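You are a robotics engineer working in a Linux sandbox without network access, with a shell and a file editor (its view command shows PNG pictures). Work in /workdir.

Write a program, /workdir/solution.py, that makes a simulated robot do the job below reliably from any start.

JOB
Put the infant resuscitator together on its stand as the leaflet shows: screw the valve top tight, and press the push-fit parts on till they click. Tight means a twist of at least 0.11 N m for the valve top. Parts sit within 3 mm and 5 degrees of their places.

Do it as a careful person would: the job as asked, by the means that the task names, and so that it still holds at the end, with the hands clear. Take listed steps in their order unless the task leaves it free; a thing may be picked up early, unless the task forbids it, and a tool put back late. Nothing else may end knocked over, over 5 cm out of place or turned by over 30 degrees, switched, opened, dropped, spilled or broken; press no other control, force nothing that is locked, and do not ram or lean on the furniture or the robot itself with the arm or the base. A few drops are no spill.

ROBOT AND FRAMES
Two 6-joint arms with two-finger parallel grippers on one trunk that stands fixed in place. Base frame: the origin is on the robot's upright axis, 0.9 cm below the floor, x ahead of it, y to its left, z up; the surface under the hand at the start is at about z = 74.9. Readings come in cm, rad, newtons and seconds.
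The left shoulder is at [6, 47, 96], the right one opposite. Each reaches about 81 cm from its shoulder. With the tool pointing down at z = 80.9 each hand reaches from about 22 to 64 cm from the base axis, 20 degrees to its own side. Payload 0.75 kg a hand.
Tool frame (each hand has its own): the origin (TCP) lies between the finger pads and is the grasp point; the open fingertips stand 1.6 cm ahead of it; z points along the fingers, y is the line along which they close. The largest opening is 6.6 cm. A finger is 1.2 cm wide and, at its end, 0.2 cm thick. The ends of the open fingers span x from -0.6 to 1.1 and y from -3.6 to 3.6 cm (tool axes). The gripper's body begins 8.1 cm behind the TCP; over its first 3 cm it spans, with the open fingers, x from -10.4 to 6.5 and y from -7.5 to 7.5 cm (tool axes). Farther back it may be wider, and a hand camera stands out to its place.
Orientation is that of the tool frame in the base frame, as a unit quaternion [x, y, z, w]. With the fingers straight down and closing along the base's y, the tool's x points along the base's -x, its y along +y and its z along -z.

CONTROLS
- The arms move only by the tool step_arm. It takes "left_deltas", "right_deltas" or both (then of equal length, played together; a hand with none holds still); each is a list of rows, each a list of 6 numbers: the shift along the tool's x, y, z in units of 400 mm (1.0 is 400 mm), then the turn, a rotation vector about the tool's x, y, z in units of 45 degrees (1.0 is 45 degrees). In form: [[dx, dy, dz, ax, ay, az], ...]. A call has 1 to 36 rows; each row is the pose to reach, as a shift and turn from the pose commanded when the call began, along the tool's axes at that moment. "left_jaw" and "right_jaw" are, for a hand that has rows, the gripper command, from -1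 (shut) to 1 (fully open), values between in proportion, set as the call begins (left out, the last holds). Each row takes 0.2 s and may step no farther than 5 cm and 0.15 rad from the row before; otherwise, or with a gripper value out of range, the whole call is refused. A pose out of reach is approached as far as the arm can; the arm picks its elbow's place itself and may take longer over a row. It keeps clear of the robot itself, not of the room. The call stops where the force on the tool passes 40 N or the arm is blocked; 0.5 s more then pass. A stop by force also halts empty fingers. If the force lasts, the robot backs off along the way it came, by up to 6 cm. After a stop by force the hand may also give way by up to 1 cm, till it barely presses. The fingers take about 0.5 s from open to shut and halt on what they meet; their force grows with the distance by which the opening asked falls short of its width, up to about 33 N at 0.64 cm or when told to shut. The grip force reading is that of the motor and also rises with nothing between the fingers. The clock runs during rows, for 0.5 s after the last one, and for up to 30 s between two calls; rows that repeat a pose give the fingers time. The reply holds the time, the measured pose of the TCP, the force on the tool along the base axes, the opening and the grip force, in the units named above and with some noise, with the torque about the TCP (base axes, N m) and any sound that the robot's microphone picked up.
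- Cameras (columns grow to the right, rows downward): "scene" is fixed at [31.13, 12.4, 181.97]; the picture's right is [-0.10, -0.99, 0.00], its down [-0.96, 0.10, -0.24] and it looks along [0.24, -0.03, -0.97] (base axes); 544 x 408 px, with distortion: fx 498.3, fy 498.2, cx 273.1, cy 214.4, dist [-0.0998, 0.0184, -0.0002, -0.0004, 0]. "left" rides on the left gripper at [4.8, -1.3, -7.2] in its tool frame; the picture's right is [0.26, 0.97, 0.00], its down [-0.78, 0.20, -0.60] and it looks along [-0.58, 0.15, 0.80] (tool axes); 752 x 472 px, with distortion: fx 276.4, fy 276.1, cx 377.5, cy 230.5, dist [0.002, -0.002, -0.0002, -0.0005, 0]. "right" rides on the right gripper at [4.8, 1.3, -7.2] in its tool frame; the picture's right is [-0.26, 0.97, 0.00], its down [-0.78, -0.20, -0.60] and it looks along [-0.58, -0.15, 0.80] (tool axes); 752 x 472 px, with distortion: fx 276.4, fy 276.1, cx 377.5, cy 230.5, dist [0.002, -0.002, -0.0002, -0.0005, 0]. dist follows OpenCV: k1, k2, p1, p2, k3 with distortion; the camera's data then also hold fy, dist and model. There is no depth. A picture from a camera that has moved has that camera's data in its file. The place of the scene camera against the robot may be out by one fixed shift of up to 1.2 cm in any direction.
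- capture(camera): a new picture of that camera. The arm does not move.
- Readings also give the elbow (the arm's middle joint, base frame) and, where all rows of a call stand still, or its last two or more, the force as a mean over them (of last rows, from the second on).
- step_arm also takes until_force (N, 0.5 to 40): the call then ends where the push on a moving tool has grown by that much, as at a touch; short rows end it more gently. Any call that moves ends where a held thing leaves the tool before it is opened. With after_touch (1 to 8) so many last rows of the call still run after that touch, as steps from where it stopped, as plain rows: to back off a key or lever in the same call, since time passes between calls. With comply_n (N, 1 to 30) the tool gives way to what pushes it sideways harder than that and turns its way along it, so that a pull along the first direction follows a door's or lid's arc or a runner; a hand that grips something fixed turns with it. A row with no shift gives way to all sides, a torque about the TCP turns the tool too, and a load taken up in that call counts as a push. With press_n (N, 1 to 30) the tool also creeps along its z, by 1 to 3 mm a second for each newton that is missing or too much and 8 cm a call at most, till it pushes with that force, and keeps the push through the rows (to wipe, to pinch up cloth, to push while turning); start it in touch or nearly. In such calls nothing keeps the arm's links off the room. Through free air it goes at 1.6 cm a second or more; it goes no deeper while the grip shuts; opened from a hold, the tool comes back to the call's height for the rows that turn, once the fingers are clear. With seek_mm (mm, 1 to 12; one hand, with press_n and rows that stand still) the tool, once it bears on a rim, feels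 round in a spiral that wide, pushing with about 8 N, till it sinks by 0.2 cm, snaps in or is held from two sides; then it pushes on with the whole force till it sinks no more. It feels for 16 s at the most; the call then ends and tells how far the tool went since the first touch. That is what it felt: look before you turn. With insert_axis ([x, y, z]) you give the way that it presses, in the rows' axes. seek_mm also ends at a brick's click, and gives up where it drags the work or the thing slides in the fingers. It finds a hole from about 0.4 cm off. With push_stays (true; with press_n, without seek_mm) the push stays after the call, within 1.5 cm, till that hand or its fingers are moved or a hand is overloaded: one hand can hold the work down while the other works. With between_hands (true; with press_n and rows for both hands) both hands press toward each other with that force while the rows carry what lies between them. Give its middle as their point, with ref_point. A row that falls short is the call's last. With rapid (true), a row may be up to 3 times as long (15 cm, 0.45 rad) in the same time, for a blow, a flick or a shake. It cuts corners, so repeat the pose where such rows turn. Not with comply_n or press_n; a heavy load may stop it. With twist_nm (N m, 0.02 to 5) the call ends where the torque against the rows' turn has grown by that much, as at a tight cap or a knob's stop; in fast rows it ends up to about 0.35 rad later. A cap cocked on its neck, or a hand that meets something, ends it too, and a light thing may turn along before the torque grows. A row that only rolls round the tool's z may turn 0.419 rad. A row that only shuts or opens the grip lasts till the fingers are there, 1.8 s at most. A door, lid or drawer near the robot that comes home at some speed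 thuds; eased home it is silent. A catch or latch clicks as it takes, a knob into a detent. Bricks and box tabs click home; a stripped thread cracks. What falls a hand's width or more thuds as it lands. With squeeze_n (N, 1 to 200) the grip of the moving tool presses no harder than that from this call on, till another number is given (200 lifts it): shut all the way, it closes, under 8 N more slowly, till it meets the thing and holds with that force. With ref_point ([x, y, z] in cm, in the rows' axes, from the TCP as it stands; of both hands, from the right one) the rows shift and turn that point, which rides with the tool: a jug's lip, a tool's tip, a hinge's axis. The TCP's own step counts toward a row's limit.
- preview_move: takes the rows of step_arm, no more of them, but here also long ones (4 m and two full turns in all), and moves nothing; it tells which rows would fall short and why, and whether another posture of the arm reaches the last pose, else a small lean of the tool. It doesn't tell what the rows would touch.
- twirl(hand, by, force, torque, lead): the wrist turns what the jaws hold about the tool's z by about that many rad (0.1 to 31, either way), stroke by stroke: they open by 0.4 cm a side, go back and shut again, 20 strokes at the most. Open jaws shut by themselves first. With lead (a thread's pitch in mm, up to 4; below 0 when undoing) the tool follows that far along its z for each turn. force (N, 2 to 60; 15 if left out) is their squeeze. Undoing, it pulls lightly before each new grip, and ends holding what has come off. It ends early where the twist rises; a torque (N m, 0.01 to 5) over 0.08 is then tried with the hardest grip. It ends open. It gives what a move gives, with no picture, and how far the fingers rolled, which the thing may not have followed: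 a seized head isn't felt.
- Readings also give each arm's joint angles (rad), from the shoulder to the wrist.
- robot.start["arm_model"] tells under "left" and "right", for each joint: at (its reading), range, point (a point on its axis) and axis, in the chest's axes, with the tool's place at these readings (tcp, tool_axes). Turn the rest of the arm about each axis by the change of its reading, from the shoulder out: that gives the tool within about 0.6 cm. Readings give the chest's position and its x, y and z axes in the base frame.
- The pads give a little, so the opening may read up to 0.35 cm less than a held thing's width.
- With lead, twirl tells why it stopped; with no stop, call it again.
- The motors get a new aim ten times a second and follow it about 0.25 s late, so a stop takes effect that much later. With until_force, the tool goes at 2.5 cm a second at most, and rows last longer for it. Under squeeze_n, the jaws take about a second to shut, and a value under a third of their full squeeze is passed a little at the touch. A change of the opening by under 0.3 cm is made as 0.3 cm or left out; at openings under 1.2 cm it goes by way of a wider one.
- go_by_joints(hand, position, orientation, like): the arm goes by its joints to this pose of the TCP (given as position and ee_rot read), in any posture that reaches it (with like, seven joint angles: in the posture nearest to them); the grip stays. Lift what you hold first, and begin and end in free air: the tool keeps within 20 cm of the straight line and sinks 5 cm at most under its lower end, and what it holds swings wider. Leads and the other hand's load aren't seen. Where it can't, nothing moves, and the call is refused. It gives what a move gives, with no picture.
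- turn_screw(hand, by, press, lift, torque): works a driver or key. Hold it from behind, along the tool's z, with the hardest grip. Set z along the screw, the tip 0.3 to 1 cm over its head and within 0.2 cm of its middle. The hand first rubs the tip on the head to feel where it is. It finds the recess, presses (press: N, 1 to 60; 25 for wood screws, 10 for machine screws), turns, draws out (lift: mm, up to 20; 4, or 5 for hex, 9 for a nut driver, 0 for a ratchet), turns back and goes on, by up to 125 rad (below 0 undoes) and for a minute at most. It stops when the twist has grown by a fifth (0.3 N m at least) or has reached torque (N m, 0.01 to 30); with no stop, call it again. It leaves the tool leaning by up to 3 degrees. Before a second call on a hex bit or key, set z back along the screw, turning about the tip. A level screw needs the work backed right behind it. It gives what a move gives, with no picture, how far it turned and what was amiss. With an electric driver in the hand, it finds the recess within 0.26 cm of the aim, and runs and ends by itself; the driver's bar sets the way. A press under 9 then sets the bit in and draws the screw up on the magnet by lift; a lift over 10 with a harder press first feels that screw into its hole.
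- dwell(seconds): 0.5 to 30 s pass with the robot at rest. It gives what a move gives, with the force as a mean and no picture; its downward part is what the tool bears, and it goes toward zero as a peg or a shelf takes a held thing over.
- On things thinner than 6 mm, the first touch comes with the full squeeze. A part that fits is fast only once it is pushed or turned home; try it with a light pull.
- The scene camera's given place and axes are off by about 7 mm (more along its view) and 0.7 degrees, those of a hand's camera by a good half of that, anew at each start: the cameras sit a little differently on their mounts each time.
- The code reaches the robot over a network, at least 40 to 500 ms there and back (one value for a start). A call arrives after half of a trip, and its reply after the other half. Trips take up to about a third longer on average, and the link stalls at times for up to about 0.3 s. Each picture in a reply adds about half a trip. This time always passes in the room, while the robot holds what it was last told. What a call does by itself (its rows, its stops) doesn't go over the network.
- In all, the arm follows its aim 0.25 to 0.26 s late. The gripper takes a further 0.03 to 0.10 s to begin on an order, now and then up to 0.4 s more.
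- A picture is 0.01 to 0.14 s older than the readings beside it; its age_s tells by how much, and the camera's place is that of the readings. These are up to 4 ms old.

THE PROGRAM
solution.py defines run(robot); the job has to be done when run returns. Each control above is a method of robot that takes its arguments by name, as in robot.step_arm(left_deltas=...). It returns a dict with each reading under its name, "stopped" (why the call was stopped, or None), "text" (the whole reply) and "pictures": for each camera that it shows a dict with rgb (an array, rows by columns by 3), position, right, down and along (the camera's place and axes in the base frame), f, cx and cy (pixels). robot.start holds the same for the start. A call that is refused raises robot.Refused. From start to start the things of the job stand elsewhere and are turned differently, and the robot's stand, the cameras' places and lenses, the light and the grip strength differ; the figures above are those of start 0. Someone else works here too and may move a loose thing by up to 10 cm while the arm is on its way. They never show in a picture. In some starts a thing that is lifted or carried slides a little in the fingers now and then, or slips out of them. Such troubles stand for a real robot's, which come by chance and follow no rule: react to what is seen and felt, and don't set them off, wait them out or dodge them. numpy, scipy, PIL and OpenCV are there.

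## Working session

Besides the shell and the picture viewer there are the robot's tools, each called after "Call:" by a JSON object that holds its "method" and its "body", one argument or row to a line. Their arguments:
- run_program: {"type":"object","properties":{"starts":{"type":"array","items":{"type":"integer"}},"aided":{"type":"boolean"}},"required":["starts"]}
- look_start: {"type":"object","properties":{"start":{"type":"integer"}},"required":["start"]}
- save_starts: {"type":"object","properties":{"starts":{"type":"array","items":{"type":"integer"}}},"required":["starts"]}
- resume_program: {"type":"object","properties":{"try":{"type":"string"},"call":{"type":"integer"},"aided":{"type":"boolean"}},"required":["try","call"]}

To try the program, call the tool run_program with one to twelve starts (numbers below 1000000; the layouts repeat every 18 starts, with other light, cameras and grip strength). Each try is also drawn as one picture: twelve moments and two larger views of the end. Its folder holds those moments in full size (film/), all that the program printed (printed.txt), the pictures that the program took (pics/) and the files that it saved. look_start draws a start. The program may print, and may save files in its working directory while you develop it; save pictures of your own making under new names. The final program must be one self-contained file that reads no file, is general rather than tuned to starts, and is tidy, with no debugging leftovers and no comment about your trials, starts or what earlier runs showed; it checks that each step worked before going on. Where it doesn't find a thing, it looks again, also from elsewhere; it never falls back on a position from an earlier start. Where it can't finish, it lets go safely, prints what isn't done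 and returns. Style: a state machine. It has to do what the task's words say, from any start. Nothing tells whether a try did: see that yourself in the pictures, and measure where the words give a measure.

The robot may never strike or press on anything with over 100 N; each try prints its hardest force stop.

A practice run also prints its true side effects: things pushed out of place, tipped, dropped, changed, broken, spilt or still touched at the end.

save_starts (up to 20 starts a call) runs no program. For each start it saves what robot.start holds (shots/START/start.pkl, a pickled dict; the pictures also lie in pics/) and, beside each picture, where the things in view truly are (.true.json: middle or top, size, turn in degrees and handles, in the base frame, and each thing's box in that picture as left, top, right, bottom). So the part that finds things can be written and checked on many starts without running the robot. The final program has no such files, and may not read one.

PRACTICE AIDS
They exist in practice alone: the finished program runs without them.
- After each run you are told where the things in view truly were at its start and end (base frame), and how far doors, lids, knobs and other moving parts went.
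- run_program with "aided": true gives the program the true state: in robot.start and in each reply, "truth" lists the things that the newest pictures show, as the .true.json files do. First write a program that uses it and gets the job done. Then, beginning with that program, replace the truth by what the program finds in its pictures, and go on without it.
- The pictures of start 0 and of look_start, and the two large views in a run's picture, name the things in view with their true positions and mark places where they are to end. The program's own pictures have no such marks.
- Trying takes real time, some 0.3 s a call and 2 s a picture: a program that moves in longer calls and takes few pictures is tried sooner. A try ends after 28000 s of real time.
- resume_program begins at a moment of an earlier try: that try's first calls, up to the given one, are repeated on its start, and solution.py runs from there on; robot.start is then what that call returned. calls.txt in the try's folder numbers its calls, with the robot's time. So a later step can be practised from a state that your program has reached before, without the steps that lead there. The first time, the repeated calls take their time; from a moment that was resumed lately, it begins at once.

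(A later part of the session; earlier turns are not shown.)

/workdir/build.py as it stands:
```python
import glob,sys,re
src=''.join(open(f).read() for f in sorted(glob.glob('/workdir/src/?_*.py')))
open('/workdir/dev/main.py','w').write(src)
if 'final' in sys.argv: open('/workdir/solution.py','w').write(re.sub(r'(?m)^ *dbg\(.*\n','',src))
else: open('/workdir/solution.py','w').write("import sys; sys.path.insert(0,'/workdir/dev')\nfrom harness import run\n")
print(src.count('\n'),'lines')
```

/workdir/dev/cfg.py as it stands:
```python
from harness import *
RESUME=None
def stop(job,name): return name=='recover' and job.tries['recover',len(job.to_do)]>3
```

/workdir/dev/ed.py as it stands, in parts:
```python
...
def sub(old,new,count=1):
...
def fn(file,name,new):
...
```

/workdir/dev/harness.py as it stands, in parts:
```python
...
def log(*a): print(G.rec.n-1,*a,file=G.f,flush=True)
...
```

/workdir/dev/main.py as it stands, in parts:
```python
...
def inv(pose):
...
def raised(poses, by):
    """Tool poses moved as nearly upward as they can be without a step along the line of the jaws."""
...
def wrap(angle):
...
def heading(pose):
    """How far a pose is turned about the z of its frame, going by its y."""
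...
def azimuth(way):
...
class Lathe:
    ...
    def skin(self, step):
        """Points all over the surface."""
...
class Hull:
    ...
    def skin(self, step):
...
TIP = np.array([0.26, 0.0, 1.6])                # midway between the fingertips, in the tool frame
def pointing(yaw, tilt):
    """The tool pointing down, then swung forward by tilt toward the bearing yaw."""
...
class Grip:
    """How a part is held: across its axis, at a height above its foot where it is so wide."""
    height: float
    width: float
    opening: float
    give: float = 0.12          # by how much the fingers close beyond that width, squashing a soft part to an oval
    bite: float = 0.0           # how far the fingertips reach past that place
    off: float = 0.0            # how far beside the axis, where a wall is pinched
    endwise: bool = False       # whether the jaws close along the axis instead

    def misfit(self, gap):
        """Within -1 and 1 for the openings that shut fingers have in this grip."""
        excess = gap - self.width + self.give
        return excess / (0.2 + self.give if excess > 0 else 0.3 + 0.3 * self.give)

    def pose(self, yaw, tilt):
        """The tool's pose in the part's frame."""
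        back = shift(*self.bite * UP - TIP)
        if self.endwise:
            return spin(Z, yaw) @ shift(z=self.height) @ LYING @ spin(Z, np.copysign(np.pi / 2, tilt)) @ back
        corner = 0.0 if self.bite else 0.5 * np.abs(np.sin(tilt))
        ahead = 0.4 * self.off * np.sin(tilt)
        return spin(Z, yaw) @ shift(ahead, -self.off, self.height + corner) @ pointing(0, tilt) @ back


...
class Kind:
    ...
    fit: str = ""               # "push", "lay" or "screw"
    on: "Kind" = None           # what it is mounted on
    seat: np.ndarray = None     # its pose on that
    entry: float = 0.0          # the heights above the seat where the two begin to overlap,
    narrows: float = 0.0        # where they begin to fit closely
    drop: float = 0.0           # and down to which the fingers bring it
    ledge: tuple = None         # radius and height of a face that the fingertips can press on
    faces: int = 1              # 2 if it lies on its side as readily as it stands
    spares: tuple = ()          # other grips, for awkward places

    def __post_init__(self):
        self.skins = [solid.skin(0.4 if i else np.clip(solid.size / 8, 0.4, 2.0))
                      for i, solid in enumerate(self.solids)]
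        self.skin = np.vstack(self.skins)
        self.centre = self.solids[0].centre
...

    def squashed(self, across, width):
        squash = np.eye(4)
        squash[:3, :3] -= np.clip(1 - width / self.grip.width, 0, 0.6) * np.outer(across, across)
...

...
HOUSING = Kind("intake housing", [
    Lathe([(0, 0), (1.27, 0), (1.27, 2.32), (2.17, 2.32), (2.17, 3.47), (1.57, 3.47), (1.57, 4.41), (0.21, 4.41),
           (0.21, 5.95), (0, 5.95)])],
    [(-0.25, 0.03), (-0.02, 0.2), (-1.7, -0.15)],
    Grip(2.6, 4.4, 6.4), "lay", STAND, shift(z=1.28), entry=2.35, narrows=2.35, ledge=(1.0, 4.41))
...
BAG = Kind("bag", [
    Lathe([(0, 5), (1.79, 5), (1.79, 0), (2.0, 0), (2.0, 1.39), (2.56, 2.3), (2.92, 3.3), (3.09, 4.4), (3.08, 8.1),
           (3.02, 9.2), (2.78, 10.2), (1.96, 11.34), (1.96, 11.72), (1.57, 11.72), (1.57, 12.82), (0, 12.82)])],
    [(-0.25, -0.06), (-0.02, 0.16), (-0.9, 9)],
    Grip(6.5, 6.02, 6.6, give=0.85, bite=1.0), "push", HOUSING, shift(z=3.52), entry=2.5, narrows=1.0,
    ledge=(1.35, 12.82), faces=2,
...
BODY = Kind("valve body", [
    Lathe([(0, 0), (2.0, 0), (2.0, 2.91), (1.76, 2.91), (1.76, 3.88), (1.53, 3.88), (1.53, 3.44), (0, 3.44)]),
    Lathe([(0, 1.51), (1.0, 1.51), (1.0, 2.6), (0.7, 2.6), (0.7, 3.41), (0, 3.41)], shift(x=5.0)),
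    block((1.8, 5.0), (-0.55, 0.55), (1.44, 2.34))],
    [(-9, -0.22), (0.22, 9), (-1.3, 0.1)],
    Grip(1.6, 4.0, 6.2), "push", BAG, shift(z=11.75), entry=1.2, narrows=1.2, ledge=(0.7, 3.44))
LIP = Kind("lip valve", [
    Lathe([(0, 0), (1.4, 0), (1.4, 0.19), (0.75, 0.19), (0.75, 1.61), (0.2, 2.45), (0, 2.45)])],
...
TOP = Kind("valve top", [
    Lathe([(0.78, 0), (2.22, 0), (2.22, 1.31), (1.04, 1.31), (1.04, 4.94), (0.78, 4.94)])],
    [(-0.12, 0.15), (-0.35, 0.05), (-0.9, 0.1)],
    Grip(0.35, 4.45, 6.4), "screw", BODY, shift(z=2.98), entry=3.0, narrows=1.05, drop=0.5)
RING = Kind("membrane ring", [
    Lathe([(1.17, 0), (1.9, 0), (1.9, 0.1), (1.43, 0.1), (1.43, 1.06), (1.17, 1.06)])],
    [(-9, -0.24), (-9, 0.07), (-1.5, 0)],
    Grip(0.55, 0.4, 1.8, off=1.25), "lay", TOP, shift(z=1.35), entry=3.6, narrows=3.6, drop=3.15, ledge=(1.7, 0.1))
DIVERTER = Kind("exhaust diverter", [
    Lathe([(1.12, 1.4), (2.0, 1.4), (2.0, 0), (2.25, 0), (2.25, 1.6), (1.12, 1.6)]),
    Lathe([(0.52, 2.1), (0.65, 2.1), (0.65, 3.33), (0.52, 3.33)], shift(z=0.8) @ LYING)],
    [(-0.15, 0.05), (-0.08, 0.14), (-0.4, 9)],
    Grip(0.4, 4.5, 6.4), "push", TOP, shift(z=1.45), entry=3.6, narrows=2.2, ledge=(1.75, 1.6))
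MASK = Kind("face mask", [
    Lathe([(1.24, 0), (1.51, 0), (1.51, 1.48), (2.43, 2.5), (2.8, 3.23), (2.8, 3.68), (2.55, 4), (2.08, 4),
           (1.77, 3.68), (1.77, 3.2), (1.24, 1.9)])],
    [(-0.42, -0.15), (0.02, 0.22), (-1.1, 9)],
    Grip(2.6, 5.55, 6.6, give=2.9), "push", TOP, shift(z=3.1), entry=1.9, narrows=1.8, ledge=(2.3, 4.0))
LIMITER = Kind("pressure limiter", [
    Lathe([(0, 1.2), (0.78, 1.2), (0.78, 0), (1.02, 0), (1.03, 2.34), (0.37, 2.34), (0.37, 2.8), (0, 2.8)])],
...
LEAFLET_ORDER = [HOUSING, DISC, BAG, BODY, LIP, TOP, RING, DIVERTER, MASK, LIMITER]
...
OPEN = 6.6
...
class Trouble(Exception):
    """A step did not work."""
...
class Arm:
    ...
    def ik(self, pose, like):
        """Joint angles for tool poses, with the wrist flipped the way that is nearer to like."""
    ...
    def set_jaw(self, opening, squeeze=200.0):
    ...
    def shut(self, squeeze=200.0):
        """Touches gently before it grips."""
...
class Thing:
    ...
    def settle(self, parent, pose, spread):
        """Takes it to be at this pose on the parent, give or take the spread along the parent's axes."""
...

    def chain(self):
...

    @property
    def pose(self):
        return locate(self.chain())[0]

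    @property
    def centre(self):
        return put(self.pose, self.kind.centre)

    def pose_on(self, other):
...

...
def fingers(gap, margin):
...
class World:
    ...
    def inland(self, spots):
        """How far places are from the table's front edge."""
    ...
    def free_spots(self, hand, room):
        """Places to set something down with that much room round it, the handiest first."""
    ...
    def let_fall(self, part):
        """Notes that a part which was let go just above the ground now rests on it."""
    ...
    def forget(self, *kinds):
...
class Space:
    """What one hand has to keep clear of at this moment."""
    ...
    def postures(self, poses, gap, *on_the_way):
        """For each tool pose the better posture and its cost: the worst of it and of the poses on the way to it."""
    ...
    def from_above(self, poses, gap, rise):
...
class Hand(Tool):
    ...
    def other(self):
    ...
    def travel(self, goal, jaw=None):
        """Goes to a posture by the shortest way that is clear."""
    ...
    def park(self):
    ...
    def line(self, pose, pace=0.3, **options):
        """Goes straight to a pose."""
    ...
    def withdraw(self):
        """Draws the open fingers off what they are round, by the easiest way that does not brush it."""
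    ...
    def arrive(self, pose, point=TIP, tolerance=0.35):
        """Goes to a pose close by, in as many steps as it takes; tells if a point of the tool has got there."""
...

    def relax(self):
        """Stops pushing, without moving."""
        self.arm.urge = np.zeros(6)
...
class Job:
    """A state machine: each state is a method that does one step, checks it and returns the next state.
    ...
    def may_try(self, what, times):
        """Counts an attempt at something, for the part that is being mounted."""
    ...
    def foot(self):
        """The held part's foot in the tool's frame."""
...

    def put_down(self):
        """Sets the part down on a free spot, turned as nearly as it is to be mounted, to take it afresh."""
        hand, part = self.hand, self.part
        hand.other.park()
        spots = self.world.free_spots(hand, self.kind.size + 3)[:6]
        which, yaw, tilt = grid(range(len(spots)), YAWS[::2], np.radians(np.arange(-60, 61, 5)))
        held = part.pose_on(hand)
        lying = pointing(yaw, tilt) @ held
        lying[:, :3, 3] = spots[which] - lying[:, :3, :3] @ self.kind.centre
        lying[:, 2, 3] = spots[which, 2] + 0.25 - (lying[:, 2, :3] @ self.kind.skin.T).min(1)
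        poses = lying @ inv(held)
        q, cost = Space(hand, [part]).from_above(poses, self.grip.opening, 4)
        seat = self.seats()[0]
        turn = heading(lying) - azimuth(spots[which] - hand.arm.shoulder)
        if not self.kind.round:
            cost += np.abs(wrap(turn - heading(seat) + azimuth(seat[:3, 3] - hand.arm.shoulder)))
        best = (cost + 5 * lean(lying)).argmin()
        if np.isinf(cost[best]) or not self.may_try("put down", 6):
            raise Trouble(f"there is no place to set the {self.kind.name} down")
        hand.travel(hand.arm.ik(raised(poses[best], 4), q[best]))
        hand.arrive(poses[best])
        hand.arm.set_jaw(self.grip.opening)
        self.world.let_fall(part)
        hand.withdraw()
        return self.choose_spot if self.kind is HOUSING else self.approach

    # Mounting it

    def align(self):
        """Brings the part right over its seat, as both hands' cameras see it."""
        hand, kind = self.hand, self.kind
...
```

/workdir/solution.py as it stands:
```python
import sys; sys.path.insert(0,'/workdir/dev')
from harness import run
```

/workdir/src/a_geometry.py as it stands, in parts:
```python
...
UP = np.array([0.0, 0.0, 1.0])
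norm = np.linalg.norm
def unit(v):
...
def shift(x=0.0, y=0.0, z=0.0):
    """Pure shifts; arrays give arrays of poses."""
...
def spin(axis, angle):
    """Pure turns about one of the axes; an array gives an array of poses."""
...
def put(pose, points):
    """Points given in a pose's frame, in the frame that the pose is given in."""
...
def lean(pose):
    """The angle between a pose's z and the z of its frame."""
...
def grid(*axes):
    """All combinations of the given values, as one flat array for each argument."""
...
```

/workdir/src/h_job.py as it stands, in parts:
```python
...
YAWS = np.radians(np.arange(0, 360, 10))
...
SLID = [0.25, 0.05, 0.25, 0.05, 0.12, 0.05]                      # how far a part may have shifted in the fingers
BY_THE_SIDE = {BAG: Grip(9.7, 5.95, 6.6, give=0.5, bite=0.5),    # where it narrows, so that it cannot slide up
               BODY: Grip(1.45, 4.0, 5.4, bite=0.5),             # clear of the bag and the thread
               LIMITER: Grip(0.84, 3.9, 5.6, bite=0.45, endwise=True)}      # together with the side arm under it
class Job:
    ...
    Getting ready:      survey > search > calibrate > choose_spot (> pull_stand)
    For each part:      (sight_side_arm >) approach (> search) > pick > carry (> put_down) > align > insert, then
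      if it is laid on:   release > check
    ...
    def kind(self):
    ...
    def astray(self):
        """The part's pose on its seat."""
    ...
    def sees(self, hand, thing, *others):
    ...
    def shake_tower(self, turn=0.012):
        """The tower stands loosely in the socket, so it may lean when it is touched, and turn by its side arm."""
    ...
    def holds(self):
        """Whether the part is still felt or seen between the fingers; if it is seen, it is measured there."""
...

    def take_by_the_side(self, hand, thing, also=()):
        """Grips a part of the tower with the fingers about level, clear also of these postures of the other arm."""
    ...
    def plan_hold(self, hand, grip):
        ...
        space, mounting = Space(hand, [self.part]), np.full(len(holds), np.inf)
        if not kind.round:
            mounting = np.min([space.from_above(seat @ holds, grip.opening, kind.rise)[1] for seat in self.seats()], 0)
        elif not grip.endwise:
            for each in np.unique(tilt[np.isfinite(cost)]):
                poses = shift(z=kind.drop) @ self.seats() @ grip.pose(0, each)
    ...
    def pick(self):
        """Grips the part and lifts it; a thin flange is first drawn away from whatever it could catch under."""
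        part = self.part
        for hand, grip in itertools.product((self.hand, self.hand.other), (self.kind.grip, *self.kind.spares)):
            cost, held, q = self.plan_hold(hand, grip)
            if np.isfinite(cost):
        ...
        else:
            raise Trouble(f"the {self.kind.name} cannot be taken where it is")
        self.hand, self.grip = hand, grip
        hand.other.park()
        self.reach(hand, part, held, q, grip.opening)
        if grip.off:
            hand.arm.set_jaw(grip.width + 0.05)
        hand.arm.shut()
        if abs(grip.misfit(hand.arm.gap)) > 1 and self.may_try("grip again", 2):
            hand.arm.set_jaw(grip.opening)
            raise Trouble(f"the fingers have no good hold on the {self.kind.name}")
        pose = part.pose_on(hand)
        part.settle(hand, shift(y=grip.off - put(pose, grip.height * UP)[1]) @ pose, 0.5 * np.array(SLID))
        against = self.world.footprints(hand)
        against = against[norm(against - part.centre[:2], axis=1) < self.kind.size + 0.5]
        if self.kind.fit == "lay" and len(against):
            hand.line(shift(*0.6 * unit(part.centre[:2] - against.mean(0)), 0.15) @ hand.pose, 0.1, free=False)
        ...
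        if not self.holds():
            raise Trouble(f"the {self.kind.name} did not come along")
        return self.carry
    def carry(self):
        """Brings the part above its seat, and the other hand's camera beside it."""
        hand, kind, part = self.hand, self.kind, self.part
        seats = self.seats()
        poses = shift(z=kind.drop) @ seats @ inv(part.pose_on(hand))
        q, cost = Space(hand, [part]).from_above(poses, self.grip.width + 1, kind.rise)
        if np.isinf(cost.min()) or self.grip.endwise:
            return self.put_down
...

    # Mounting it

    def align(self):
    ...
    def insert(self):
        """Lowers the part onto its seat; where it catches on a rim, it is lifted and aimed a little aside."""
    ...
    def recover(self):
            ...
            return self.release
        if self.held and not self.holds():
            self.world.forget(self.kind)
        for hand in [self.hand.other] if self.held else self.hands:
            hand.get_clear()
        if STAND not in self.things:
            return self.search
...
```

```bash
cd /workdir; cat dev/ed.py; cp -r src /workdir/dev/src_v2; python build.py final; cp solution.py dev/final_v2.py; cat dev/sim.py
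```

```text
import re,glob
def sub(old,new,count=1):
    F=[f for f in glob.glob('/workdir/src/?_*.py')+['/workdir/dev/harness.py'] if old in open(f).read()]
    assert len(F)==1,(F,old);s=open(F[0]).read();assert count==0 or s.count(old)==count,(s.count(old),old);open(F[0],'w').write(s.replace(old,new))
def fn(file,name,new):
    "replace a def (with its decorators) in src/<file>_*.py"
    f=glob.glob(f'/workdir/src/{file}_*.py')[0];L=open(f).read().split('\n')
    I=[i for i,l in enumerate(L) if re.match(rf'\s*(def|class) {name}\b',l)];assert len(I)==1,(name,I)
    i=I[0];ind=len(L[i])-len(L[i].lstrip());j=i+1
    while j<len(L) and (not L[j].strip() or len(L[j])-len(L[j].lstrip())>ind):j+=1
    if new.strip():
        while not L[j-1].strip():j-=1
    while L[i-1].strip().startswith('@'):i-=1
    open(f,'w').write('\n'.join(L[:i]+(new.strip('\n').split('\n') if new.strip() else [])+L[j:]))
2442 lines
"sim.py 'layouts' 'seeds' [v]: the state machine on a kinematic stand-in; seed>0 moves parts, seed>=100 also tips them"
import sys;sys.path.insert(0,'/workdir/dev')
import os,main,lib,pickle,time,traceback,multiprocessing as mp
from main import *
np.set_printoptions(precision=2,suppress=True,linewidth=220)
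KINDS={k.name:k for k in vars(main).values() if isinstance(k,Kind)}
S=pickle.load(open('/workdir/runs/026_start42/log.pkl','rb'))[3]
for p in S['pictures'].values():p['rgb']=lib.rgb(p).astype(np.float32)
V='v' in sys.argv
class G:pass
main.dbg=lambda *a:(a[0] is not None and isinstance(a[0],str) and a[0]=='way' and G.notes.append('way%s:%s'%(a[1:],G.state)),V and print('    dbg',*a));main.truth=lambda k:''
main.print=lambda *a:(G.out.append(a[0]),V and print(*a))
class R:
    start=S;Refused=KeyError
    def __init__(s):s.k=Link(s);s.o=dict(S,pictures={});s.n=0
    def capture(s,camera):return dict(pictures={camera:S['pictures'][camera]})
    def go_by_joints(s,hand,**kw):
        for a in s.k.arms:
            if a.side==hand:a.aim=a.q+a.sag(a.q)
        return dict(s.o)
    def dwell(s,**kw):return dict(s.o)
    def step_arm(s,**kw):
        s.n+=1;j=G.job;heard=''
        for a in s.k.arms:
            T=a.fk(a.aim);last=T
            for r in kw.get(a.side+'_deltas',[]):
                P=T@change(np.array(r)*np.repeat([40,np.pi/4],3));d=between(last,P);last=P;assert norm(d[:3])<5 and norm(d[3:])<.15,d
                a.aim=a.ik(P,a.aim);a.q=np.clip(a.q,a.aim-a.sag(a.aim)-FRICTION,a.aim-a.sag(a.aim)+FRICTION)
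                if G.pressing:a.q=G.pressing[a.side]
            if a.side+'_jaw' in kw:
                g=(kw[a.side+'_jaw']+1)*3.3
                s.o[a.side+'_finger_gap']=g or {'hold_body':4,'squeeze_home':3.9,'pull_stand':.5,'square_up':2}.get(G.state) or (lambda g:g.width-g.give)(j.grip if G.state=='pick' else j.kind.grip);s.o[a.side+'_grasp_force']=30*(not g)
            s.o[a.side+'_joint angles']=np.insert(a.q*a.mirror,2,0);s.o[a.side+'_position']=a.fk(a.q)[:3,3]
            s.o[a.side+'_torque']=[0,0,.3*(j.tries['stroke',5]>1)]
        if G.state=='screw':j.part.settle(j.things[BODY],j.seat,[.03]*6)
        if G.pressing and j.kind.fit=='push' and G.state in('press_home','squeeze_home'):heard='snap'
        return dict(s.o,heard=heard)
_press=Hand.press
def press(s,*a):G.pressing={x.side:x.q.copy() for x in G.r.k.arms};_press(s,*a);G.pressing=None
Hand.press=press
def measure(w,pic,thing,strict=False):
    pose=inv(pic.pose)@thing.pose
    if put(pose,thing.kind.centre)[2]<2:return Fit(pose)
    o=Outline(pic,thing.kind,pose,w.screens(pic,thing),2.);return Fit(pose,.7*(o.enough and o.share>.15),o.share)
World.measure=measure;World.measure_above=World.mind_spout=World.mind_knob=lambda *a:False
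Job.sees=lambda s,hand,thing,*o:s.world.measure(hand.look(),thing).seen
def new(s,owner,spread,c=0):s.current[owner]=u=Unknown();return u
Estimate.new=new
def find_all(s,parts):
    for k in parts:
        if k not in s.world.things:s.world.note(k,G.poses[k],.1)
Search.find_all=find_all;Search.find_stand=lambda s:None
_post=Space.postures
def postures(s,poses,gap,*way):
    G.plan=(s,poses,gap,way);return _post(s,poses,gap,*way)
Space.postures=postures
def why():
    s,poses,gap,way=G.plan;a=s.hand.arm;best=[]
    for wr in(900,-900):
        q=a.ik(poses,np.array([0,0,0,0,wr,0]));Q=np.array([q]+[a.ik(p,q) for p in way]);ok=(np.minimum(Q-a.low,a.high-Q).min((0,2))>0)&(abs(q[:,3])<2)
        if ok.any():
            c=s.clearance(Q[:,ok],gap)
            for i in c.min(0).argsort()[-int(os.environ.get("N",2)):]:
                q=Q[:,ok][c[:,i].argmin(),i];C,R=s.hand.balls(q,gap,s.load);d,k=s.cloud.query(C);b=(np.minimum(d,C[:,2]-s.world.floor(C))-R).argmin()
                print('   why',s.hand.side,ok.sum(),c[:,i],'ball',put(inv(a.fk(q)),C[b]),'at',s.cloud.data[k[b]],'q',q,'lean %.0f'%np.degrees(np.pi-lean(a.fk(q))))
def one(a):
    i,seed=a;G.out=[];G.pressing=None;G.r=r=R();G.job=j=Job(r);w=j.world;G.state='survey';t0=time.process_time()
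    things,w.edge,table=pickle.load(open(f'/workdir/dev/lay/{i}.pkl','rb'));w.table.settle(None,table,0)
    for n,p in things:w.note(KINDS[n],p,.1)
    rng=np.random.default_rng(a)
    for k in LEAFLET_ORDER if seed else []:
        p=w.things[k].pose;c=w.things[k].centre;w.forget(k);cloud=cKDTree(np.vstack([put(t.pose,np.vstack(t.kind.skins[t.kind is TRAY:]))[:,:2] for t in w.everything]))
        for _ in range(30):
            P=shift(*spin(Z,rng.uniform(0,7))[:2,0]*rng.uniform(0,10))@shift(*c)@spin(Z,rng.uniform(0,7))@shift(*-c)@p;cc=put(P,k.centre)
            if seed>=100:R_=k.rests[rng.integers(len(k.rests))];P=shift(*cc[:2],w.floor(cc))@R_[rng.integers(len(R_))]
            if w.floor(cc)==w.floor(c) and w.inland(cc)>5 and cloud.query(put(P,k.skin)[:,:2])[0].min()>1.2:p=P;break
        w.note(k,p,.1)
    G.poses={k:t.pose for k,t in w.things.items()}
    for h in j.hands:h.arm.follow([h.rest])
    state=j.calibrate;G.notes=notes=[]
    try:
        while state:
            G.state=state.__name__;k=j.kind
            if V:print(G.state,k and k.name,j.hand.side,j.hand.q)
            if G.state=='put_down':notes.append('pd:'+k.name[-4:])
            if G.state=='recover':
                notes.append('[%s%s]'%(G.out[-1],' %s %s lean %.0f'%(k.name[-4:],j.part.centre[:2].round(),np.degrees(lean(j.part.pose))) if j.part else ''))
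                if 'why' in sys.argv and j.tries['recover',len(j.to_do)]==1:why()
                if j.tries['recover',len(j.to_do)]>1:
                    if not k:break
                    for h in j.hands:
                        for x in (h.arm,r.k.arms[h.side=='right']):x.q=h.rest.copy();x.aim=h.rest.copy()
                    w.note(k,G.poses[k],.1).settle(w.things[k.on],inv(w.things[k.on].pose)@j.seats()[0],0);j.to_do.pop(0);notes[-1]='SKIP';state=j.approach if j.to_do else None;w.whim=0;continue
            if G.state=='square_up' and not j.tries['square up',0]:h=w.things[HOUSING];h.settle(h.parent,h.pose_on(h.parent)@spin(Z,rng.choice([-.2,.2])),0)
            state=j.step(state)
    except Exception: notes.append(traceback.format_exc()[-600:])
    return a,notes,w.things[STAND].centre[:2].round(),time.process_time()-t0
if __name__=='__main__':
    A=[(i,s) for s in eval(sys.argv[2]) for i in eval(sys.argv[1])]
    for a,notes,c,t in map(one,A) if V else mp.Pool(2).imap(one,A):
        if notes:print(a,c,*notes,flush=True)
    print('cpu',t)
```

```bash
cd /workdir; cat > /tmp/e1.py <<'EOF'
import sys;sys.path.insert(0,'/workdir/dev')
from ed import *
sub('''    endwise: bool = False       # whether the jaws close along the axis instead
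''','''    endwise: bool = False       # whether the jaws close along the axis instead
    inverted: bool = False      # whether the fingers come from the side of the foot
''')
sub('''        return spin(Z, yaw) @ shift(ahead, -self.off, self.height + corner) @ pointing(0, tilt) @ back
''','''        place = spin(Z, yaw) @ shift(0, -self.off, self.height) @ spin(Y, np.pi * self.inverted)
        return place @ shift(ahead, 0, corner) @ pointing(0, tilt) @ back
''')
sub('''    spares: tuple = ()          # other grips, for awkward places
''','''    spares: tuple = ()          # other grips, for awkward places
    capsized: Grip = None       # the grip for when it lies upside down
''')
sub('''    Grip(1.6, 4.0, 6.2), "push", BAG, shift(z=11.75), entry=1.2, narrows=1.2, ledge=(0.7, 3.44))
''','''    Grip(1.6, 4.0, 6.2), "push", BAG, shift(z=11.75), entry=1.2, narrows=1.2, ledge=(0.7, 3.44),
    capsized=Grip(1.3, 4.0, 6.2, inverted=True))
''')
sub('''entry=3.0, narrows=1.05, drop=0.5)
''','''entry=3.0, narrows=1.05, drop=0.5,
    capsized=Grip(0.9, 4.45, 6.4, inverted=True))
''')
sub('''drop=3.15, ledge=(1.7, 0.1))
''','''drop=3.15, ledge=(1.7, 0.1),
    capsized=Grip(0.6, 0.9, 2.2, off=1.48, inverted=True))
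''')
sub('''narrows=2.2, ledge=(1.75, 1.6))
''','''narrows=2.2, ledge=(1.75, 1.6),
    capsized=Grip(1.1, 4.5, 6.4, inverted=True))
''')
sub('''narrows=1.8, ledge=(2.3, 4.0))
''','''narrows=1.8, ledge=(2.3, 4.0),
    capsized=Grip(3.6, 5.55, 6.6, give=2.9, inverted=True))
''')
sub('''pick > carry (> put_down) > align > insert, then''','''pick > carry (> put_down or hand_over) > align > insert,''')
fn('h','take_by_the_side','''
    def close_in(self, space, thing, grip, holds):
        """Grips a thing above the table in the best of these holds, coming at it along the fingers."""
        hand, name, poses = space.hand, thing.kind.name, thing.pose @ holds
        q, cost = space.postures(poses, grip.opening, *(poses @ shift(z=z) for z in (-2, -4, -6)))
        if np.isinf(cost.min()):
            raise Trouble(f"the {name} cannot be held")
        held, q = holds[cost.argmin()], q[cost.argmin()]
        hand.travel(hand.arm.ik(thing.pose @ held @ shift(z=-6), q), jaw=grip.opening)
        self.shake_tower()
        for back in (2.5, 0):
            if not self.sees(hand, thing):
                raise Trouble(f"the {name} is no longer where it was")
            hand.line(thing.pose @ held @ shift(z=-back), 0.2)
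        hand.arrive(thing.pose @ held)
        hand.close(grip)
        if abs(grip.misfit(hand.arm.gap)) > 2:
            raise Trouble(f"the fingers missed the {name}")

    def take_by_the_side(self, hand, thing, also=()):
        """Grips a part of the tower with the fingers about level, clear also of these postures of the other arm."""
        grip = BY_THE_SIDE[thing.kind]
        yaw, tilt, side = grid(YAWS, np.radians(np.arange(75, 121, 5)), (-1, 1))
        self.close_in(Space(hand, also=also), thing, grip, grip.pose(yaw, tilt * side))

    def note_hold(self, hand, grip):
        """Notes that the part is now between this hand's fingers, which have centred it."""
        self.hand, self.grip = hand, grip
        pose = self.part.pose_on(hand)
        self.part.settle(hand, shift(y=grip.off - put(pose, grip.height * UP)[1]) @ pose, 0.5 * np.array(SLID))
''')
sub('''        part = self.part
        for hand, grip in itertools.product((self.hand, self.hand.other), (self.kind.grip, *self.kind.spares)):
''','''        kind, part = self.kind, self.part
        grips = [kind.capsized] if kind.capsized and lean(part.pose) > 2.4 else [kind.grip, *kind.spares]
        for hand, grip in itertools.product((self.hand, self.hand.other), grips):
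''')
sub('''            raise Trouble(f"the {self.kind.name} cannot be taken where it is")
        self.hand, self.grip = hand, grip
''','''            raise Trouble(f"the {kind.name} cannot be taken where it is")
        self.hand = hand
''')
sub('''        if grip.off:
            hand.arm.set_jaw(grip.width + 0.05)
        hand.arm.shut()
''','''        hand.close(grip)
''')
sub('''            raise Trouble(f"the fingers have no good hold on the {self.kind.name}")
        pose = part.pose_on(hand)
        part.settle(hand, shift(y=grip.off - put(pose, grip.height * UP)[1]) @ pose, 0.5 * np.array(SLID))
''','''            raise Trouble(f"the fingers have no good hold on the {kind.name}")
        self.note_hold(hand, grip)
''')
sub('''< self.kind.size + 0.5]
        if self.kind.fit == "lay" and len(against):''','''< kind.size + 0.5]
        if kind.fit == "lay" and len(against):''')
sub('''            raise Trouble(f"the {self.kind.name} did not come along")''','''            raise Trouble(f"the {kind.name} did not come along")''')
sub('''        hand, kind, part = self.hand, self.kind, self.part
        seats = self.seats()
''','''        hand, kind, part = self.hand, self.kind, self.part
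        if self.grip.inverted:
            return self.hand_over
        seats = self.seats()
''')
sub('''        if not kind.round:
            mounting = np.min([''','''        if not (kind.round or grip.inverted):
            mounting = np.min([''')
sub('''        elif not grip.endwise:
''','''        elif not (grip.endwise or grip.inverted):
''')
sub('''    # Mounting it
''','''    def hand_over(self):
        """Passes a part that lay upside down to the other hand, which then has it the right way round."""
        giver, taker, part, grip = self.hand, self.hand.other, self.part, self.kind.grip
        taker.park()
        *places, roll = grid(np.arange(25, 56, 5), np.arange(-24, 25, 6), np.arange(14, 36, 7), YAWS[::3])
        places = put(self.world.table.pose, np.stack(places, 1))
        x, y, _ = (unit(places - giver.arm.shoulder) - unit(places - taker.arm.shoulder)).T
        poses = shift(*places.T) @ pointing(np.arctan2(y, x), np.pi / 2) @ spin(Z, roll)
        facing = poses @ shift(z=2 * TIP[2]) @ spin(X, np.pi)
        q, cost = Space(giver).postures(poses, OPEN, poses @ shift(z=-6))
        cost += Space(taker, [part]).postures(facing, OPEN, facing @ shift(z=-6))[1]
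        cost += 0.1 * (15 - self.world.inland(places)).clip(0) + 0.02 * places[:, 2]
        if np.isinf(cost.min()):
            raise Trouble(f"there is no room to hand the {self.kind.name} over")
        giver.travel(q[cost.argmin()])
        if not self.holds():
            raise Trouble(f"the {self.kind.name} has left the fingers")
        self.close_in(Space(taker, [part], bare=part), part, grip, grip.pose(YAWS, 0))
        giver.arm.set_jaw(self.grip.opening)
        self.note_hold(taker, grip)
        giver.line(giver.pose @ shift(z=-6))
        giver.park()
        if not self.holds():
            raise Trouble(f"the {self.kind.name} has left the fingers")
        return self.carry

    # Mounting it
''')
sub('''    def relax(self):
''','''    def close(self, grip):
        """Shuts the fingers; in a pinch they first come near the wall, so as not to fling the part."""
        if grip.off:
            self.arm.set_jaw(grip.width + 0.05)
        self.arm.shut()

    def relax(self):
''')
sub('''        if self.held and not self.holds():
            self.world.forget(self.kind)
''','''        if self.held and not self.holds():
            if self.seat is not None and norm(self.astray()[:2, 3]) > 3:
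                self.seat = None
            self.world.forget(self.kind)
''')
EOF
python /tmp/e1.py && python build.py && grep -n "self.seat\b" src/h_job.py | cut -c1-150; grep -n "self.grip\b" src/h_job.py | cut -c1-140; sed -n 1,60p src/a_geometry.py | grep -n "def \|^import\|^from"
```

```text
2493 lines
38:        self.hand, self.grip, self.seat, self.spot = self.hands[0], None, None, None
82:        return inv(self.seat) @ self.part.pose_on(self.things[self.kind.on])
93:        return self.things[self.kind.on].pose @ self.seat @ shift(z=height) @ inv(self.part.pose_on(self.hand))
109:        self.world.place(self.kind, self.things[self.kind.on], self.seat, spread)
211:        if self.seat is None:
397:        self.seat, low = inv(self.things[kind.on].pose) @ seats[cost.argmin()], q[cost.argmin()]
544:            self.seat, self.link.clicks, self.link.pops, self.world.whim = None, 0, 0, 0
645:        top.settle(self.things[BODY], shift(z=self.height()) @ self.seat, [0.03, 0.03, 0.2, 0.01, 0.01, FIXED])
712:            if self.seat is not None and norm(self.astray()[:2, 3]) > 3:
713:                self.seat = None
38:        self.hand, self.grip, self.seat, self.spot = self.hands[0], None, None, None
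121:        if gap < min(0.3 * self.grip.width - 0.15, 0.5):
167:        self.hand, self.grip = hand, grip
390:        if self.grip.inverted:
394:        q, cost = Space(hand, [part]).from_above(poses, self.grip.width + 1, kind.rise)
395:        if np.isinf(cost.min()) or self.grip.endwise:
416:        q, cost = Space(hand, [part]).from_above(poses, self.grip.opening, 4)
426:        hand.arm.set_jaw(self.grip.opening)
449:        giver.arm.set_jaw(self.grip.opening)
464:        if self.grip.misfit(hand.arm.gap) < -1 and self.may_try("grip again", 2):
6:import collections
7:import functools
8:import itertools
9:from dataclasses import dataclass
11:import cv2
12:import numpy as np
13:from scipy.optimize import linear_sum_assignment
14:from scipy.spatial import ConvexHull, cKDTree
15:from scipy.spatial.transform import Rotation
27:def unit(v):
32:def shift(x=0.0, y=0.0, z=0.0):
40:def spin(axis, angle):
51:def inv(pose):
58:def put(pose, points):
```

```bash
cd /workdir; cat > dev/cfg_flip.py <<'EOF'
"dev only: sets parts down upside down, to exercise hand_over"
from harness import *
RESUME=None
def stop(job,name): return name=='recover' and job.tries['recover',len(job.to_do)]>5
N=int((os.getcwd().split('start')+['0'])[1]) if 'runs' in os.getcwd() else 0
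TODO=[[RING,MASK],[RING,DIVERTER],[BODY,RING,MASK],[TOP,RING],[BODY,DIVERTER],[RING,DIVERTER,MASK]][N%6]
_carry=Job.carry
def carry(self):
    k=self.kind
    if k not in TODO: return _carry(self)
    TODO.remove(k);g=k.grip;k.grip=k.capsized;log('  !! FLIPPING',k.name)
    try: self.hand_over()
    finally: k.grip=g
    l=main.lean;main.lean=lambda p:np.pi-l(p)
    try: self.put_down()
    finally: main.lean=l
    log('  !! FLIPPED',k.name,self.part.centre);self.world.forget(k);self.seat=None
    return self.search
Job.carry=carry
EOF
cp dev/cfg_flip.py dev/cfg.py; cd dev; sed -i "s/(j.grip if G.state=='pick' else j.kind.grip)/((j.kind.capsized if lean(j.part.pose)>2.4 and j.kind.capsized else G.grip) if G.state=='pick' else j.kind.grip)/" sim.py; sed -i "s/^_press=Hand.press/_close=Hand.close\ndef close(s,grip):G.grip=grip;_close(s,grip)\nHand.close=close\n_press=Hand.press/" sim.py; sed -i "s/            if G.state=='put_down':notes.append('pd:'+k.name\[-4:\])/            if G.state in('put_down','hand_over'):notes.append(G.state[0]+':'+k.name[-4:])/" sim.py; OMP_NUM_THREADS=1 OPENBLAS_NUM_THREADS=1 timeout 570 python sim.py 'range(12)' '[100]' | cut -c1-330
```

```text
(0, 100) [41.  5.] p:sing h:body p:body way(0.8, 0):hold_body h:ring
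(1, 100) [35. -9.] p:disc p:alve p:alve p:alve p:alve p:alve p:alve p:alve [put_down: there is no place to set the lip valve down alve [ 53. -27.] lean 115] p:alve SKIP [screw: out of the right arm's reach  top [35. -9.] lean 0] h:ring p:ring
(2, 100) [39. -3.] p:disc p:body
(3, 100) [38. -3.] [screw: out of the right arm's reach  top [38. -3.] lean 0] h:rter p:rter
(4, 100) [50.  3.] p:disc p:disc p:disc p:bag p:body h:ring p:ring h:mask p:mask
(5, 100) [36. -6.] p:sing p:disc p:disc h:body p:alve p:alve [screw: out of the right arm's reach  top [36. -6.] lean 0] p:ring p:rter h:mask p:mask
(6, 100) [44. -8.] way(0.8, 15):pick p:bag p:body p:alve
(7, 100) [38.  3.] p:sing p:disc h: top
(8, 100) [40. -4.] p:disc p:disc p:body h: top p: top h:ring p:ring h:rter p:rter
(9, 100) [39. -4.] p:disc p:body p:alve way(0.8, 0):hold_body way(0.8, 0):pick way(0.8, 0):carry [align: the stand is no longer where it was rter [39. -4.] lean 0]
(10, 100) [37.  2.] p:disc p:bag h:body p:body h: top way(0.8, 15):hold_body way(0.8, 15):approach p:ring p:iter
(11, 100) [42. -7.] p:sing p:alve way(0.8, 0):hold_body p:rter p:iter
cpu 36.88240227599999
```

```bash
cd /workdir; for d in runs/03[2358]_start* runs/039_start*; do [ -f $d/log.txt ] && grep -E "STATE put_down" $d/log.txt | awk -v d=$(basename $d) '{k=$4" "$5; c[k]++} END{for(k in c) printf "%s %s x%d; ", d,k,c[k]}'; done; echo; grep -hE -A14 "STATE put_down (bag|pressure)" runs/03[2358]_start*/log.txt | grep -E "STATE put_down|MOVED" | cut -c1-120 | head -40
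```

```text
032_start66 exhaust diverter x1; 032_start71 valve body x1; 032_start72 exhaust diverter x1; 032_start73 intake housing x1; 032_start73 valve body x1; 032_start75 valve body x1; 032_start76 pressure limiter x1; 032_start79 pressure limiter x1; 033_start102 exhaust diverter x1; 033_start81 intake disc x1; 033_start89 valve body x1; 033_start90 exhaust diverter x1; 035_start120 exhaust diverter x1; 035_start91 valve body x1; 035_start94 pressure limiter x1; 035_start96 valve body x1; 035_start97 pressure limiter x1; 038_start143 valve body x1; 038_start144 exhaust diverter x1; 038_start145 valve body x1; 038_start147 valve body x1; 038_start150 valve body x1; 038_start151 pressure limiter x1; 038_start205 pressure limiter x1; 039_start160 membrane ring x5; 039_start161 membrane ring x13; 039_start161 valve body x1; 039_start163 valve body x1; 039_start165 valve body x1; 039_start166 pressure limiter x1; 
753 STATE put_down pressure limiter t 1722 cpu 189
760   !! MOVED pressure limiter [66.1, -29.7, 78.8] [52.5, -26.8, 75.5] 90
808 STATE put_down pressure limiter t 1686 cpu 182
816   !! MOVED pressure limiter [65.9, -21.4, 78.8] [51.7, -27.4, 75.0] 90
747 STATE put_down pressure limiter t 1420 cpu 159
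754   !! MOVED pressure limiter [66.2, -29.5, 79.3] [52.8, -26.7, 75.5] 90
1038 STATE put_down pressure limiter t 1995 cpu 174
1046   !! MOVED pressure limiter [66.0, -21.4, 78.7] [52.1, -27.2, 75.0] 90
819 STATE put_down pressure limiter t 1504 cpu 141
829   !! MOVED pressure limiter [66.1, -21.1, 78.9] [53.4, -27.0, 75.0] 90
725 STATE put_down pressure limiter t 1558 cpu 122
733   !! MOVED pressure limiter [65.9, -21.5, 78.6] [51.6, -27.5, 75.0] 90
```

```bash
cd /workdir; cat > /tmp/e2.py <<'EOF'
import sys;sys.path.insert(0,'/workdir/dev')
from ed import *
fn('h','put_down','''
    def put_down(self):
        """Sets the part down on a free spot, to take it afresh.

        If it can be stood up, it is turned as it is to be mounted; else it is laid with its top toward the arm.
        """
        hand, kind, part = self.hand, self.kind, self.part
        hand.other.park()
        spots = self.world.free_spots(hand, kind.size + 3)[:6]
        which, yaw, tilt = grid(range(len(spots)), YAWS[::2], np.radians(np.arange(-60, 61, 5)))
        held, outward = part.pose_on(hand), azimuth(spots[which] - hand.arm.shoulder)
        lying = pointing(yaw, tilt) @ held
        lying[:, :3, 3] = spots[which] - lying[:, :3, :3] @ kind.centre
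        lying[:, 2, 3] = spots[which, 2] + 0.25 - (lying[:, 2, :3] @ kind.skin.T).min(1)
        poses = lying @ inv(held)
        q, cost = Space(hand, [part]).from_above(poses, self.grip.opening, 4)
        seat = self.seats()[0]
        turn = wrap(heading(lying) - outward - heading(seat) + azimuth(seat[:3, 3] - hand.arm.shoulder))
        standing = 5 * lean(lying) + np.abs(turn) * (not kind.round)
        laid = 12 + 2 * (spin(Z, -outward) @ lying)[:, 0, 2]
        best = (cost + np.where(lean(lying) < kind.steady, standing, laid)).argmin()
        if np.isinf(cost[best]) or not self.may_try("put down", 6):
            raise Trouble(f"there is no place to set the {kind.name} down")
        hand.travel(hand.arm.ik(raised(poses[best], 4), q[best]))
        hand.arrive(poses[best])
        hand.arm.set_jaw(self.grip.opening)
        self.world.let_fall(part)
        hand.withdraw()
        return self.choose_spot if kind is HOUSING else self.approach
''')
sub('''    def squashed(self, across, width):
''','''    @property
    def steady(self):
        """How far it can lean and still fall back on its foot."""
        return np.arctan2(self.skin[self.skin[:, 2] < 0.05, 0].max(), self.skin[:, 2].mean())

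    def squashed(self, across, width):
''')
EOF
python /tmp/e2.py && python build.py && cd dev && python -c "
from main import *
print([(k.name,round(np.degrees(k.steady))) for k in LEAFLET_ORDER])"; OMP_NUM_THREADS=1 OPENBLAS_NUM_THREADS=1 timeout 570 python sim.py 'range(18)' '[100]' | cut -c1-330
```

```text
2501 lines
[('intake housing', 26), ('intake disc', 79), ('bag', 18), ('valve body', 43), ('lip valve', 66), ('valve top', 50), ('membrane ring', 79), ('exhaust diverter', 68), ('face mask', 32), ('pressure limiter', 40)]
(0, 100) [41.  5.] p:sing h:body p:body way(0.8, 0):hold_body h:ring
(1, 100) [35. -9.] p:disc p:alve [screw: out of the right arm's reach  top [35. -9.] lean 0] h:ring p:ring
(2, 100) [39. -3.] p:disc p:body
(3, 100) [38. -3.] [screw: out of the right arm's reach  top [38. -3.] lean 0] h:rter p:rter
(4, 100) [50.  3.] p:disc p:disc p:disc p:disc p:disc p:disc p:disc [put_down: there is no place to set the intake disc down disc [44. 24.] lean 129] p:disc SKIP p:bag p:body h:ring p:ring h:mask p:mask
(5, 100) [36. -6.] p:sing p:sing p:disc p:disc h:body p:alve [screw: out of the right arm's reach  top [36. -6.] lean 0] p:ring p:rter h:mask p:mask
(6, 100) [44. -8.] way(0.8, 15):pick p:bag p:body p:alve
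(7, 100) [38.  3.] p:sing p:disc h: top
(8, 100) [40. -4.] p:disc way(0.8, 0):approach p:disc p:disc p:body h: top p: top h:ring p:ring h:rter p:rter
(9, 100) [39. -4.] p:disc p:body p:alve way(0.8, 0):hold_body way(0.8, 0):pick way(0.8, 0):carry [align: the stand is no longer where it was rter [39. -4.] lean 0]
(10, 100) [37.  2.] p:disc p:disc p:disc p:disc p:disc p:disc p:disc [put_down: there is no place to set the intake disc down disc [41. 24.] lean 129] p:disc SKIP p:bag h:body p:body h: top way(0.8, 15):hold_body way(0.8, 15):approach p:ring p:iter
(11, 100) [42. -7.] p:sing p:sing p:alve way(0.8, 0):hold_body p:rter p:iter
(12, 100) [38.  2.] p:disc p:bag p:alve way(0.8, 15):approach h:ring p:rter
(13, 100) [45. -7.] p:bag p:body p:alve [screw: out of the right arm's reach  top [45. -7.] lean 0] h:mask p:mask
(14, 100) [38.  5.] p:sing p:disc h:body p:body h: top way(0.3, 15):hold_body way(0.8, 15):approach p:rter
(15, 100) [39. -3.] p:sing p:bag h:body h: top p: top
(16, 100) [40. -4.] p:disc p:disc p:bag p:alve h:ring p:ring p:rter
(17, 100) [40. -4.] p:sing p:sing p:disc p:body [screw: out of the right arm's reach  top [40. -4.] lean 0] p:rter
cpu 42.816387858999974
```

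```bash
cd /workdir; cat > /tmp/e3.py <<'EOF'
import sys;sys.path.insert(0,'/workdir/dev')
from ed import *
sub('''        """How far it can lean and still fall back on its foot."""
        return np.arctan2(''','''        """How far it can lean and still surely fall back on its foot."""
        return 0.8 * np.arctan2(''')
EOF
python /tmp/e3.py && python build.py && cd dev; OMP_NUM_THREADS=1 OPENBLAS_NUM_THREADS=1 timeout 570 python sim.py '[4,10,1,3,5,8,11,17]' '[100,101]' | cut -c1-300
```

```text
2501 lines
(4, 100) [50.  3.] p:disc p:disc p:disc p:disc p:disc p:disc p:disc [put_down: there is no place to set the intake disc down disc [44. 24.] lean 129] p:disc SKIP p:bag p:body h:ring p:ring h:mask p:mask
(10, 100) [37.  2.] p:disc p:bag h:body p:body h: top way(0.3, 15):hold_body way(0.8, 15):approach p:ring p:iter
(1, 100) [35. -9.] p:disc p:alve [screw: out of the right arm's reach  top [35. -9.] lean 0] h:ring p:ring
(3, 100) [38. -3.] [screw: out of the right arm's reach  top [38. -3.] lean 0] h:rter p:rter
(5, 100) [36. -6.] p:sing p:sing p:disc p:disc h:body p:alve [screw: out of the right arm's reach  top [36. -6.] lean 0] p:ring p:rter h:mask p:mask
(8, 100) [40. -4.] p:disc way(0.8, 0):approach p:disc p:disc p:disc p:disc p:disc p:disc [put_down: there is no place to set the intake disc down disc [47. 24.] lean 129] p:disc SKIP p:body h: top p: top h:ring p:ring h:rter p:rter
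(11, 100) [42. -7.] p:sing p:sing p:alve way(0.8, 0):hold_body p:rter p:iter
(17, 100) [40. -4.] p:sing p:sing p:disc p:body [screw: out of the right arm's reach  top [40. -4.] lean 0] p:rter
(4, 101) [37.  3.] p:sing p:sing p:disc p:disc p:disc p:bag h:body p:body way(0.8, 15):hold_body way(0.8, 0):approach h:ring p:rter p:iter
(10, 101) [37.  2.] way(0.8, 0):carry p:bag p:body way(0.8, 0):hold_body way(0.8, 15):approach h:ring
(1, 101) [35. -9.] p:alve [screw: out of the right arm's reach  top [35. -9.] lean 0]
(3, 101) [38. -3.] p:disc way(0.8, 15):put_down p:disc p:disc p:body h: top p: top p:rter h:mask p:mask
(5, 101) [36. -6.] p:bag h:body h:ring p:ring p:rter h:mask p:mask
(8, 101) [40.  5.] p:disc p:bag p:alve p:alve p:alve p:alve p:alve p:alve p:alve [put_down: there is no place to set the lip valve down alve [ 50. -30.] lean 115] p:alve SKIP h: top way(0.8, 0):hold_body h:ring p:rter
(11, 101) [42. -7.] p:sing p:sing p:disc p:alve h:ring p:ring way(0.8, 0):carry
(17, 101) [40. -4.] p:sing p:sing p:bag p:body [screw: out of the right arm's reach  top [40. -4.] lean 0] h:ring p:ring p:rter
cpu 49.63599132799999
```

```bash
cd /workdir; python - <<'EOF'
import sys;sys.path.insert(0,'/workdir/dev')
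from ed import *
sub('''        if np.isinf(cost[best]) or not self.may_try("put down", 6):
''','''        dbg('pd', np.degrees(lean(lying)[best]), np.degrees(tilt[best]), 'min', np.degrees(lean(lying)[np.isfinite(cost)].min(initial=9)))
        if np.isinf(cost[best]) or not self.may_try("put down", 6):
''')
EOF
python build.py; cd dev; export OMP_NUM_THREADS=1 OPENBLAS_NUM_THREADS=1; (timeout 280 python sim.py '[4]' '[100]' v | grep -E "^(pick|put_down)|dbg (hold|pd)" | head -24 | cut -c1-140) & (timeout 280 python sim.py '[8]' '[101]' v | grep -E -A1 "^(pick|put_down) lip" | head -20| cut -c1-140 > /tmp/o2); wait; cat /tmp/o2
```

```text
2502 lines
pick intake housing left [-0.62  0.52  1.49  0.01  0.81 -0.04]
    dbg hold left 1.0144417246445345 25.0 1.934940217613343e-18 [-0.6   0.73  1.51  0.08  0.48 -0.15]
pick intake disc left [-0.61  0.4   1.77 -0.01  1.   -0.37]
    dbg hold left 23.147645019607854 -135.0 1.3630612786962246e-33 [-0.75  0.6   2.11 -1.17 -0.52  0.57]
put_down intake disc left [-0.75  0.44  2.13 -1.41 -0.48  0.85]
    dbg pd 115.00289883481969 -20.0 min 85.00289886565062
pick intake disc left [-0.61  0.41  1.83 -0.01  0.92 -0.35]
    dbg hold left 22.964596371570146 -140.0 9.35657361480068e-17 [-0.56  0.73  1.49  0.04  1.1   0.2 ]
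put_down intake disc left [-0.56  0.63  1.47  0.04  1.22  0.2 ]
    dbg pd 119.98972933980939 -20.0 min 89.98973861041547
pick intake disc left [-0.6   0.41  1.83 -0.01  0.92 -0.35]
    dbg hold left 22.967715511958993 -140.0 9.35657361480068e-17 [-0.56  0.73  1.49  0.04  1.1   0.2 ]
put_down intake disc left [-0.56  0.63  1.47  0.04  1.22  0.2 ]
    dbg pd 119.99103199862101 -20.0 min 89.99104033367436
pick intake disc left [-0.6   0.41  1.83 -0.01  0.92 -0.35]
    dbg hold left 22.96837134828977 -140.0 9.35657361480068e-17 [-0.56  0.73  1.49  0.04  1.1   0.2 ]
put_down intake disc left [-0.56  0.63  1.47  0.04  1.22  0.2 ]
    dbg pd 119.99153632110206 -20.0 min 89.9915442904704
pick intake disc left [-0.6   0.41  1.83 -0.01  0.92 -0.35]
    dbg hold left 22.968687864061845 -140.0 9.35657361480068e-17 [-0.56  0.73  1.49  0.04  1.1   0.2 ]
put_down intake disc left [-0.56  0.63  1.47  0.04  1.22  0.2 ]
    dbg pd 119.99182936203044 -20.0 min 89.9918370470702
pick intake disc left [-0.6   0.41  1.83 -0.01  0.92 -0.35]
    dbg hold left 22.968861365139606 -140.0 9.35657361480068e-17 [-0.56  0.73  1.49  0.04  1.1   0.2 ]
pick lip valve right [0.94 0.38 1.85 0.   0.94 0.03]
    dbg hold right 21.64720211880873 -125.00000000000001 9.354187220991304e-17 [ 0.92  0.58  2.37  0.05 -0.76 -0.01]
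--
put_down lip valve right [ 0.92  0.38  2.4   0.06 -0.6  -0.03]
    dbg pd 115.00364680761427 -10.0 min 75.00364680783976
--
pick lip valve right [ 0.4   0.29  1.94 -0.02  0.59  0.05]
    dbg hold right 2.4970629747692863 -105.00000000000001 1.1055921045681771e-16 [ 0.38  0.58  1.73 -0.03  0.65  0.14]
--
put_down lip valve right [ 0.38  0.48  1.71 -0.03  0.78  0.13]
    dbg pd 99.99490346280945 -5.0 min 54.99490355230337
--
pick lip valve right [ 0.4   0.29  1.94 -0.02  0.59  0.05]
    dbg hold right 2.4970702257057384 -105.00000000000001 1.1055921045681771e-16 [ 0.38  0.58  1.73 -0.03  0.65  0.14]
--
put_down lip valve right [ 0.38  0.48  1.71 -0.03  0.78  0.13]
    dbg pd 99.99497493451537 -5.0 min 54.994974956023505
--
pick lip valve right [ 0.4   0.29  1.94 -0.02  0.59  0.05]
    dbg hold right 2.4970696512557558 -105.00000000000001 1.1055921045681771e-16 [ 0.38  0.58  1.73 -0.03  0.65  0.14]
```

```bash
cd /workdir; python - <<'EOF'
import sys;sys.path.insert(0,'/workdir/dev')
from ed import *
sub('''        """How far it can lean and still surely fall back on its foot."""
        return 0.8 * np.arctan2(''','''        """How far it can lean and still fall back on its foot."""
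        return np.arctan2(''')
sub('''        best = (cost + np.where(lean(lying) < kind.steady, standing, laid)).argmin()
''','''        daring = 0.8 + 0.15 * self.tries["put down", len(self.to_do)]
        best = (cost + np.where(lean(lying) < daring * kind.steady, standing, laid)).argmin()
''')
EOF
python build.py; cd dev; export OMP_NUM_THREADS=1 OPENBLAS_NUM_THREADS=1; timeout 570 python sim.py '[4,10,1,3,5,8]' '[100,101]' | cut -c1-300
```

```text
2503 lines
(4, 100) [50.  3.] p:disc p:disc p:disc p:disc p:disc p:disc p:bag p:body h:ring p:ring h:mask p:mask
(10, 100) [37.  2.] p:disc p:bag h:body p:body h: top way(0.3, 15):hold_body way(0.8, 15):approach p:ring p:iter
(1, 100) [35. -9.] p:disc p:alve [screw: out of the right arm's reach  top [35. -9.] lean 0] h:ring p:ring
(3, 100) [38. -3.] [screw: out of the right arm's reach  top [38. -3.] lean 0] h:rter p:rter
(5, 100) [36. -6.] p:sing p:sing p:disc p:disc h:body p:alve [screw: out of the right arm's reach  top [36. -6.] lean 0] p:ring p:rter h:mask p:mask
(8, 100) [40. -4.] p:disc way(0.8, 0):approach p:disc p:disc p:body h: top p: top h:ring p:ring h:rter p:rter
(4, 101) [37.  3.] p:sing p:sing p:disc p:disc p:disc p:bag h:body p:body way(0.8, 15):hold_body way(0.8, 0):approach h:ring p:rter p:iter
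(10, 101) [37.  2.] way(0.8, 0):carry p:bag p:body way(0.8, 0):hold_body way(0.8, 15):approach h:ring
(1, 101) [35. -9.] p:alve [screw: out of the right arm's reach  top [35. -9.] lean 0]
(3, 101) [38. -3.] p:disc way(0.8, 15):put_down p:disc p:disc p:body h: top p: top p:rter h:mask p:mask
(5, 101) [36. -6.] p:bag h:body h:ring p:ring p:rter h:mask p:mask
(8, 101) [40.  5.] p:disc p:bag p:alve p:alve h: top way(0.8, 0):hold_body h:ring p:rter
cpu 50.69467589299995
```

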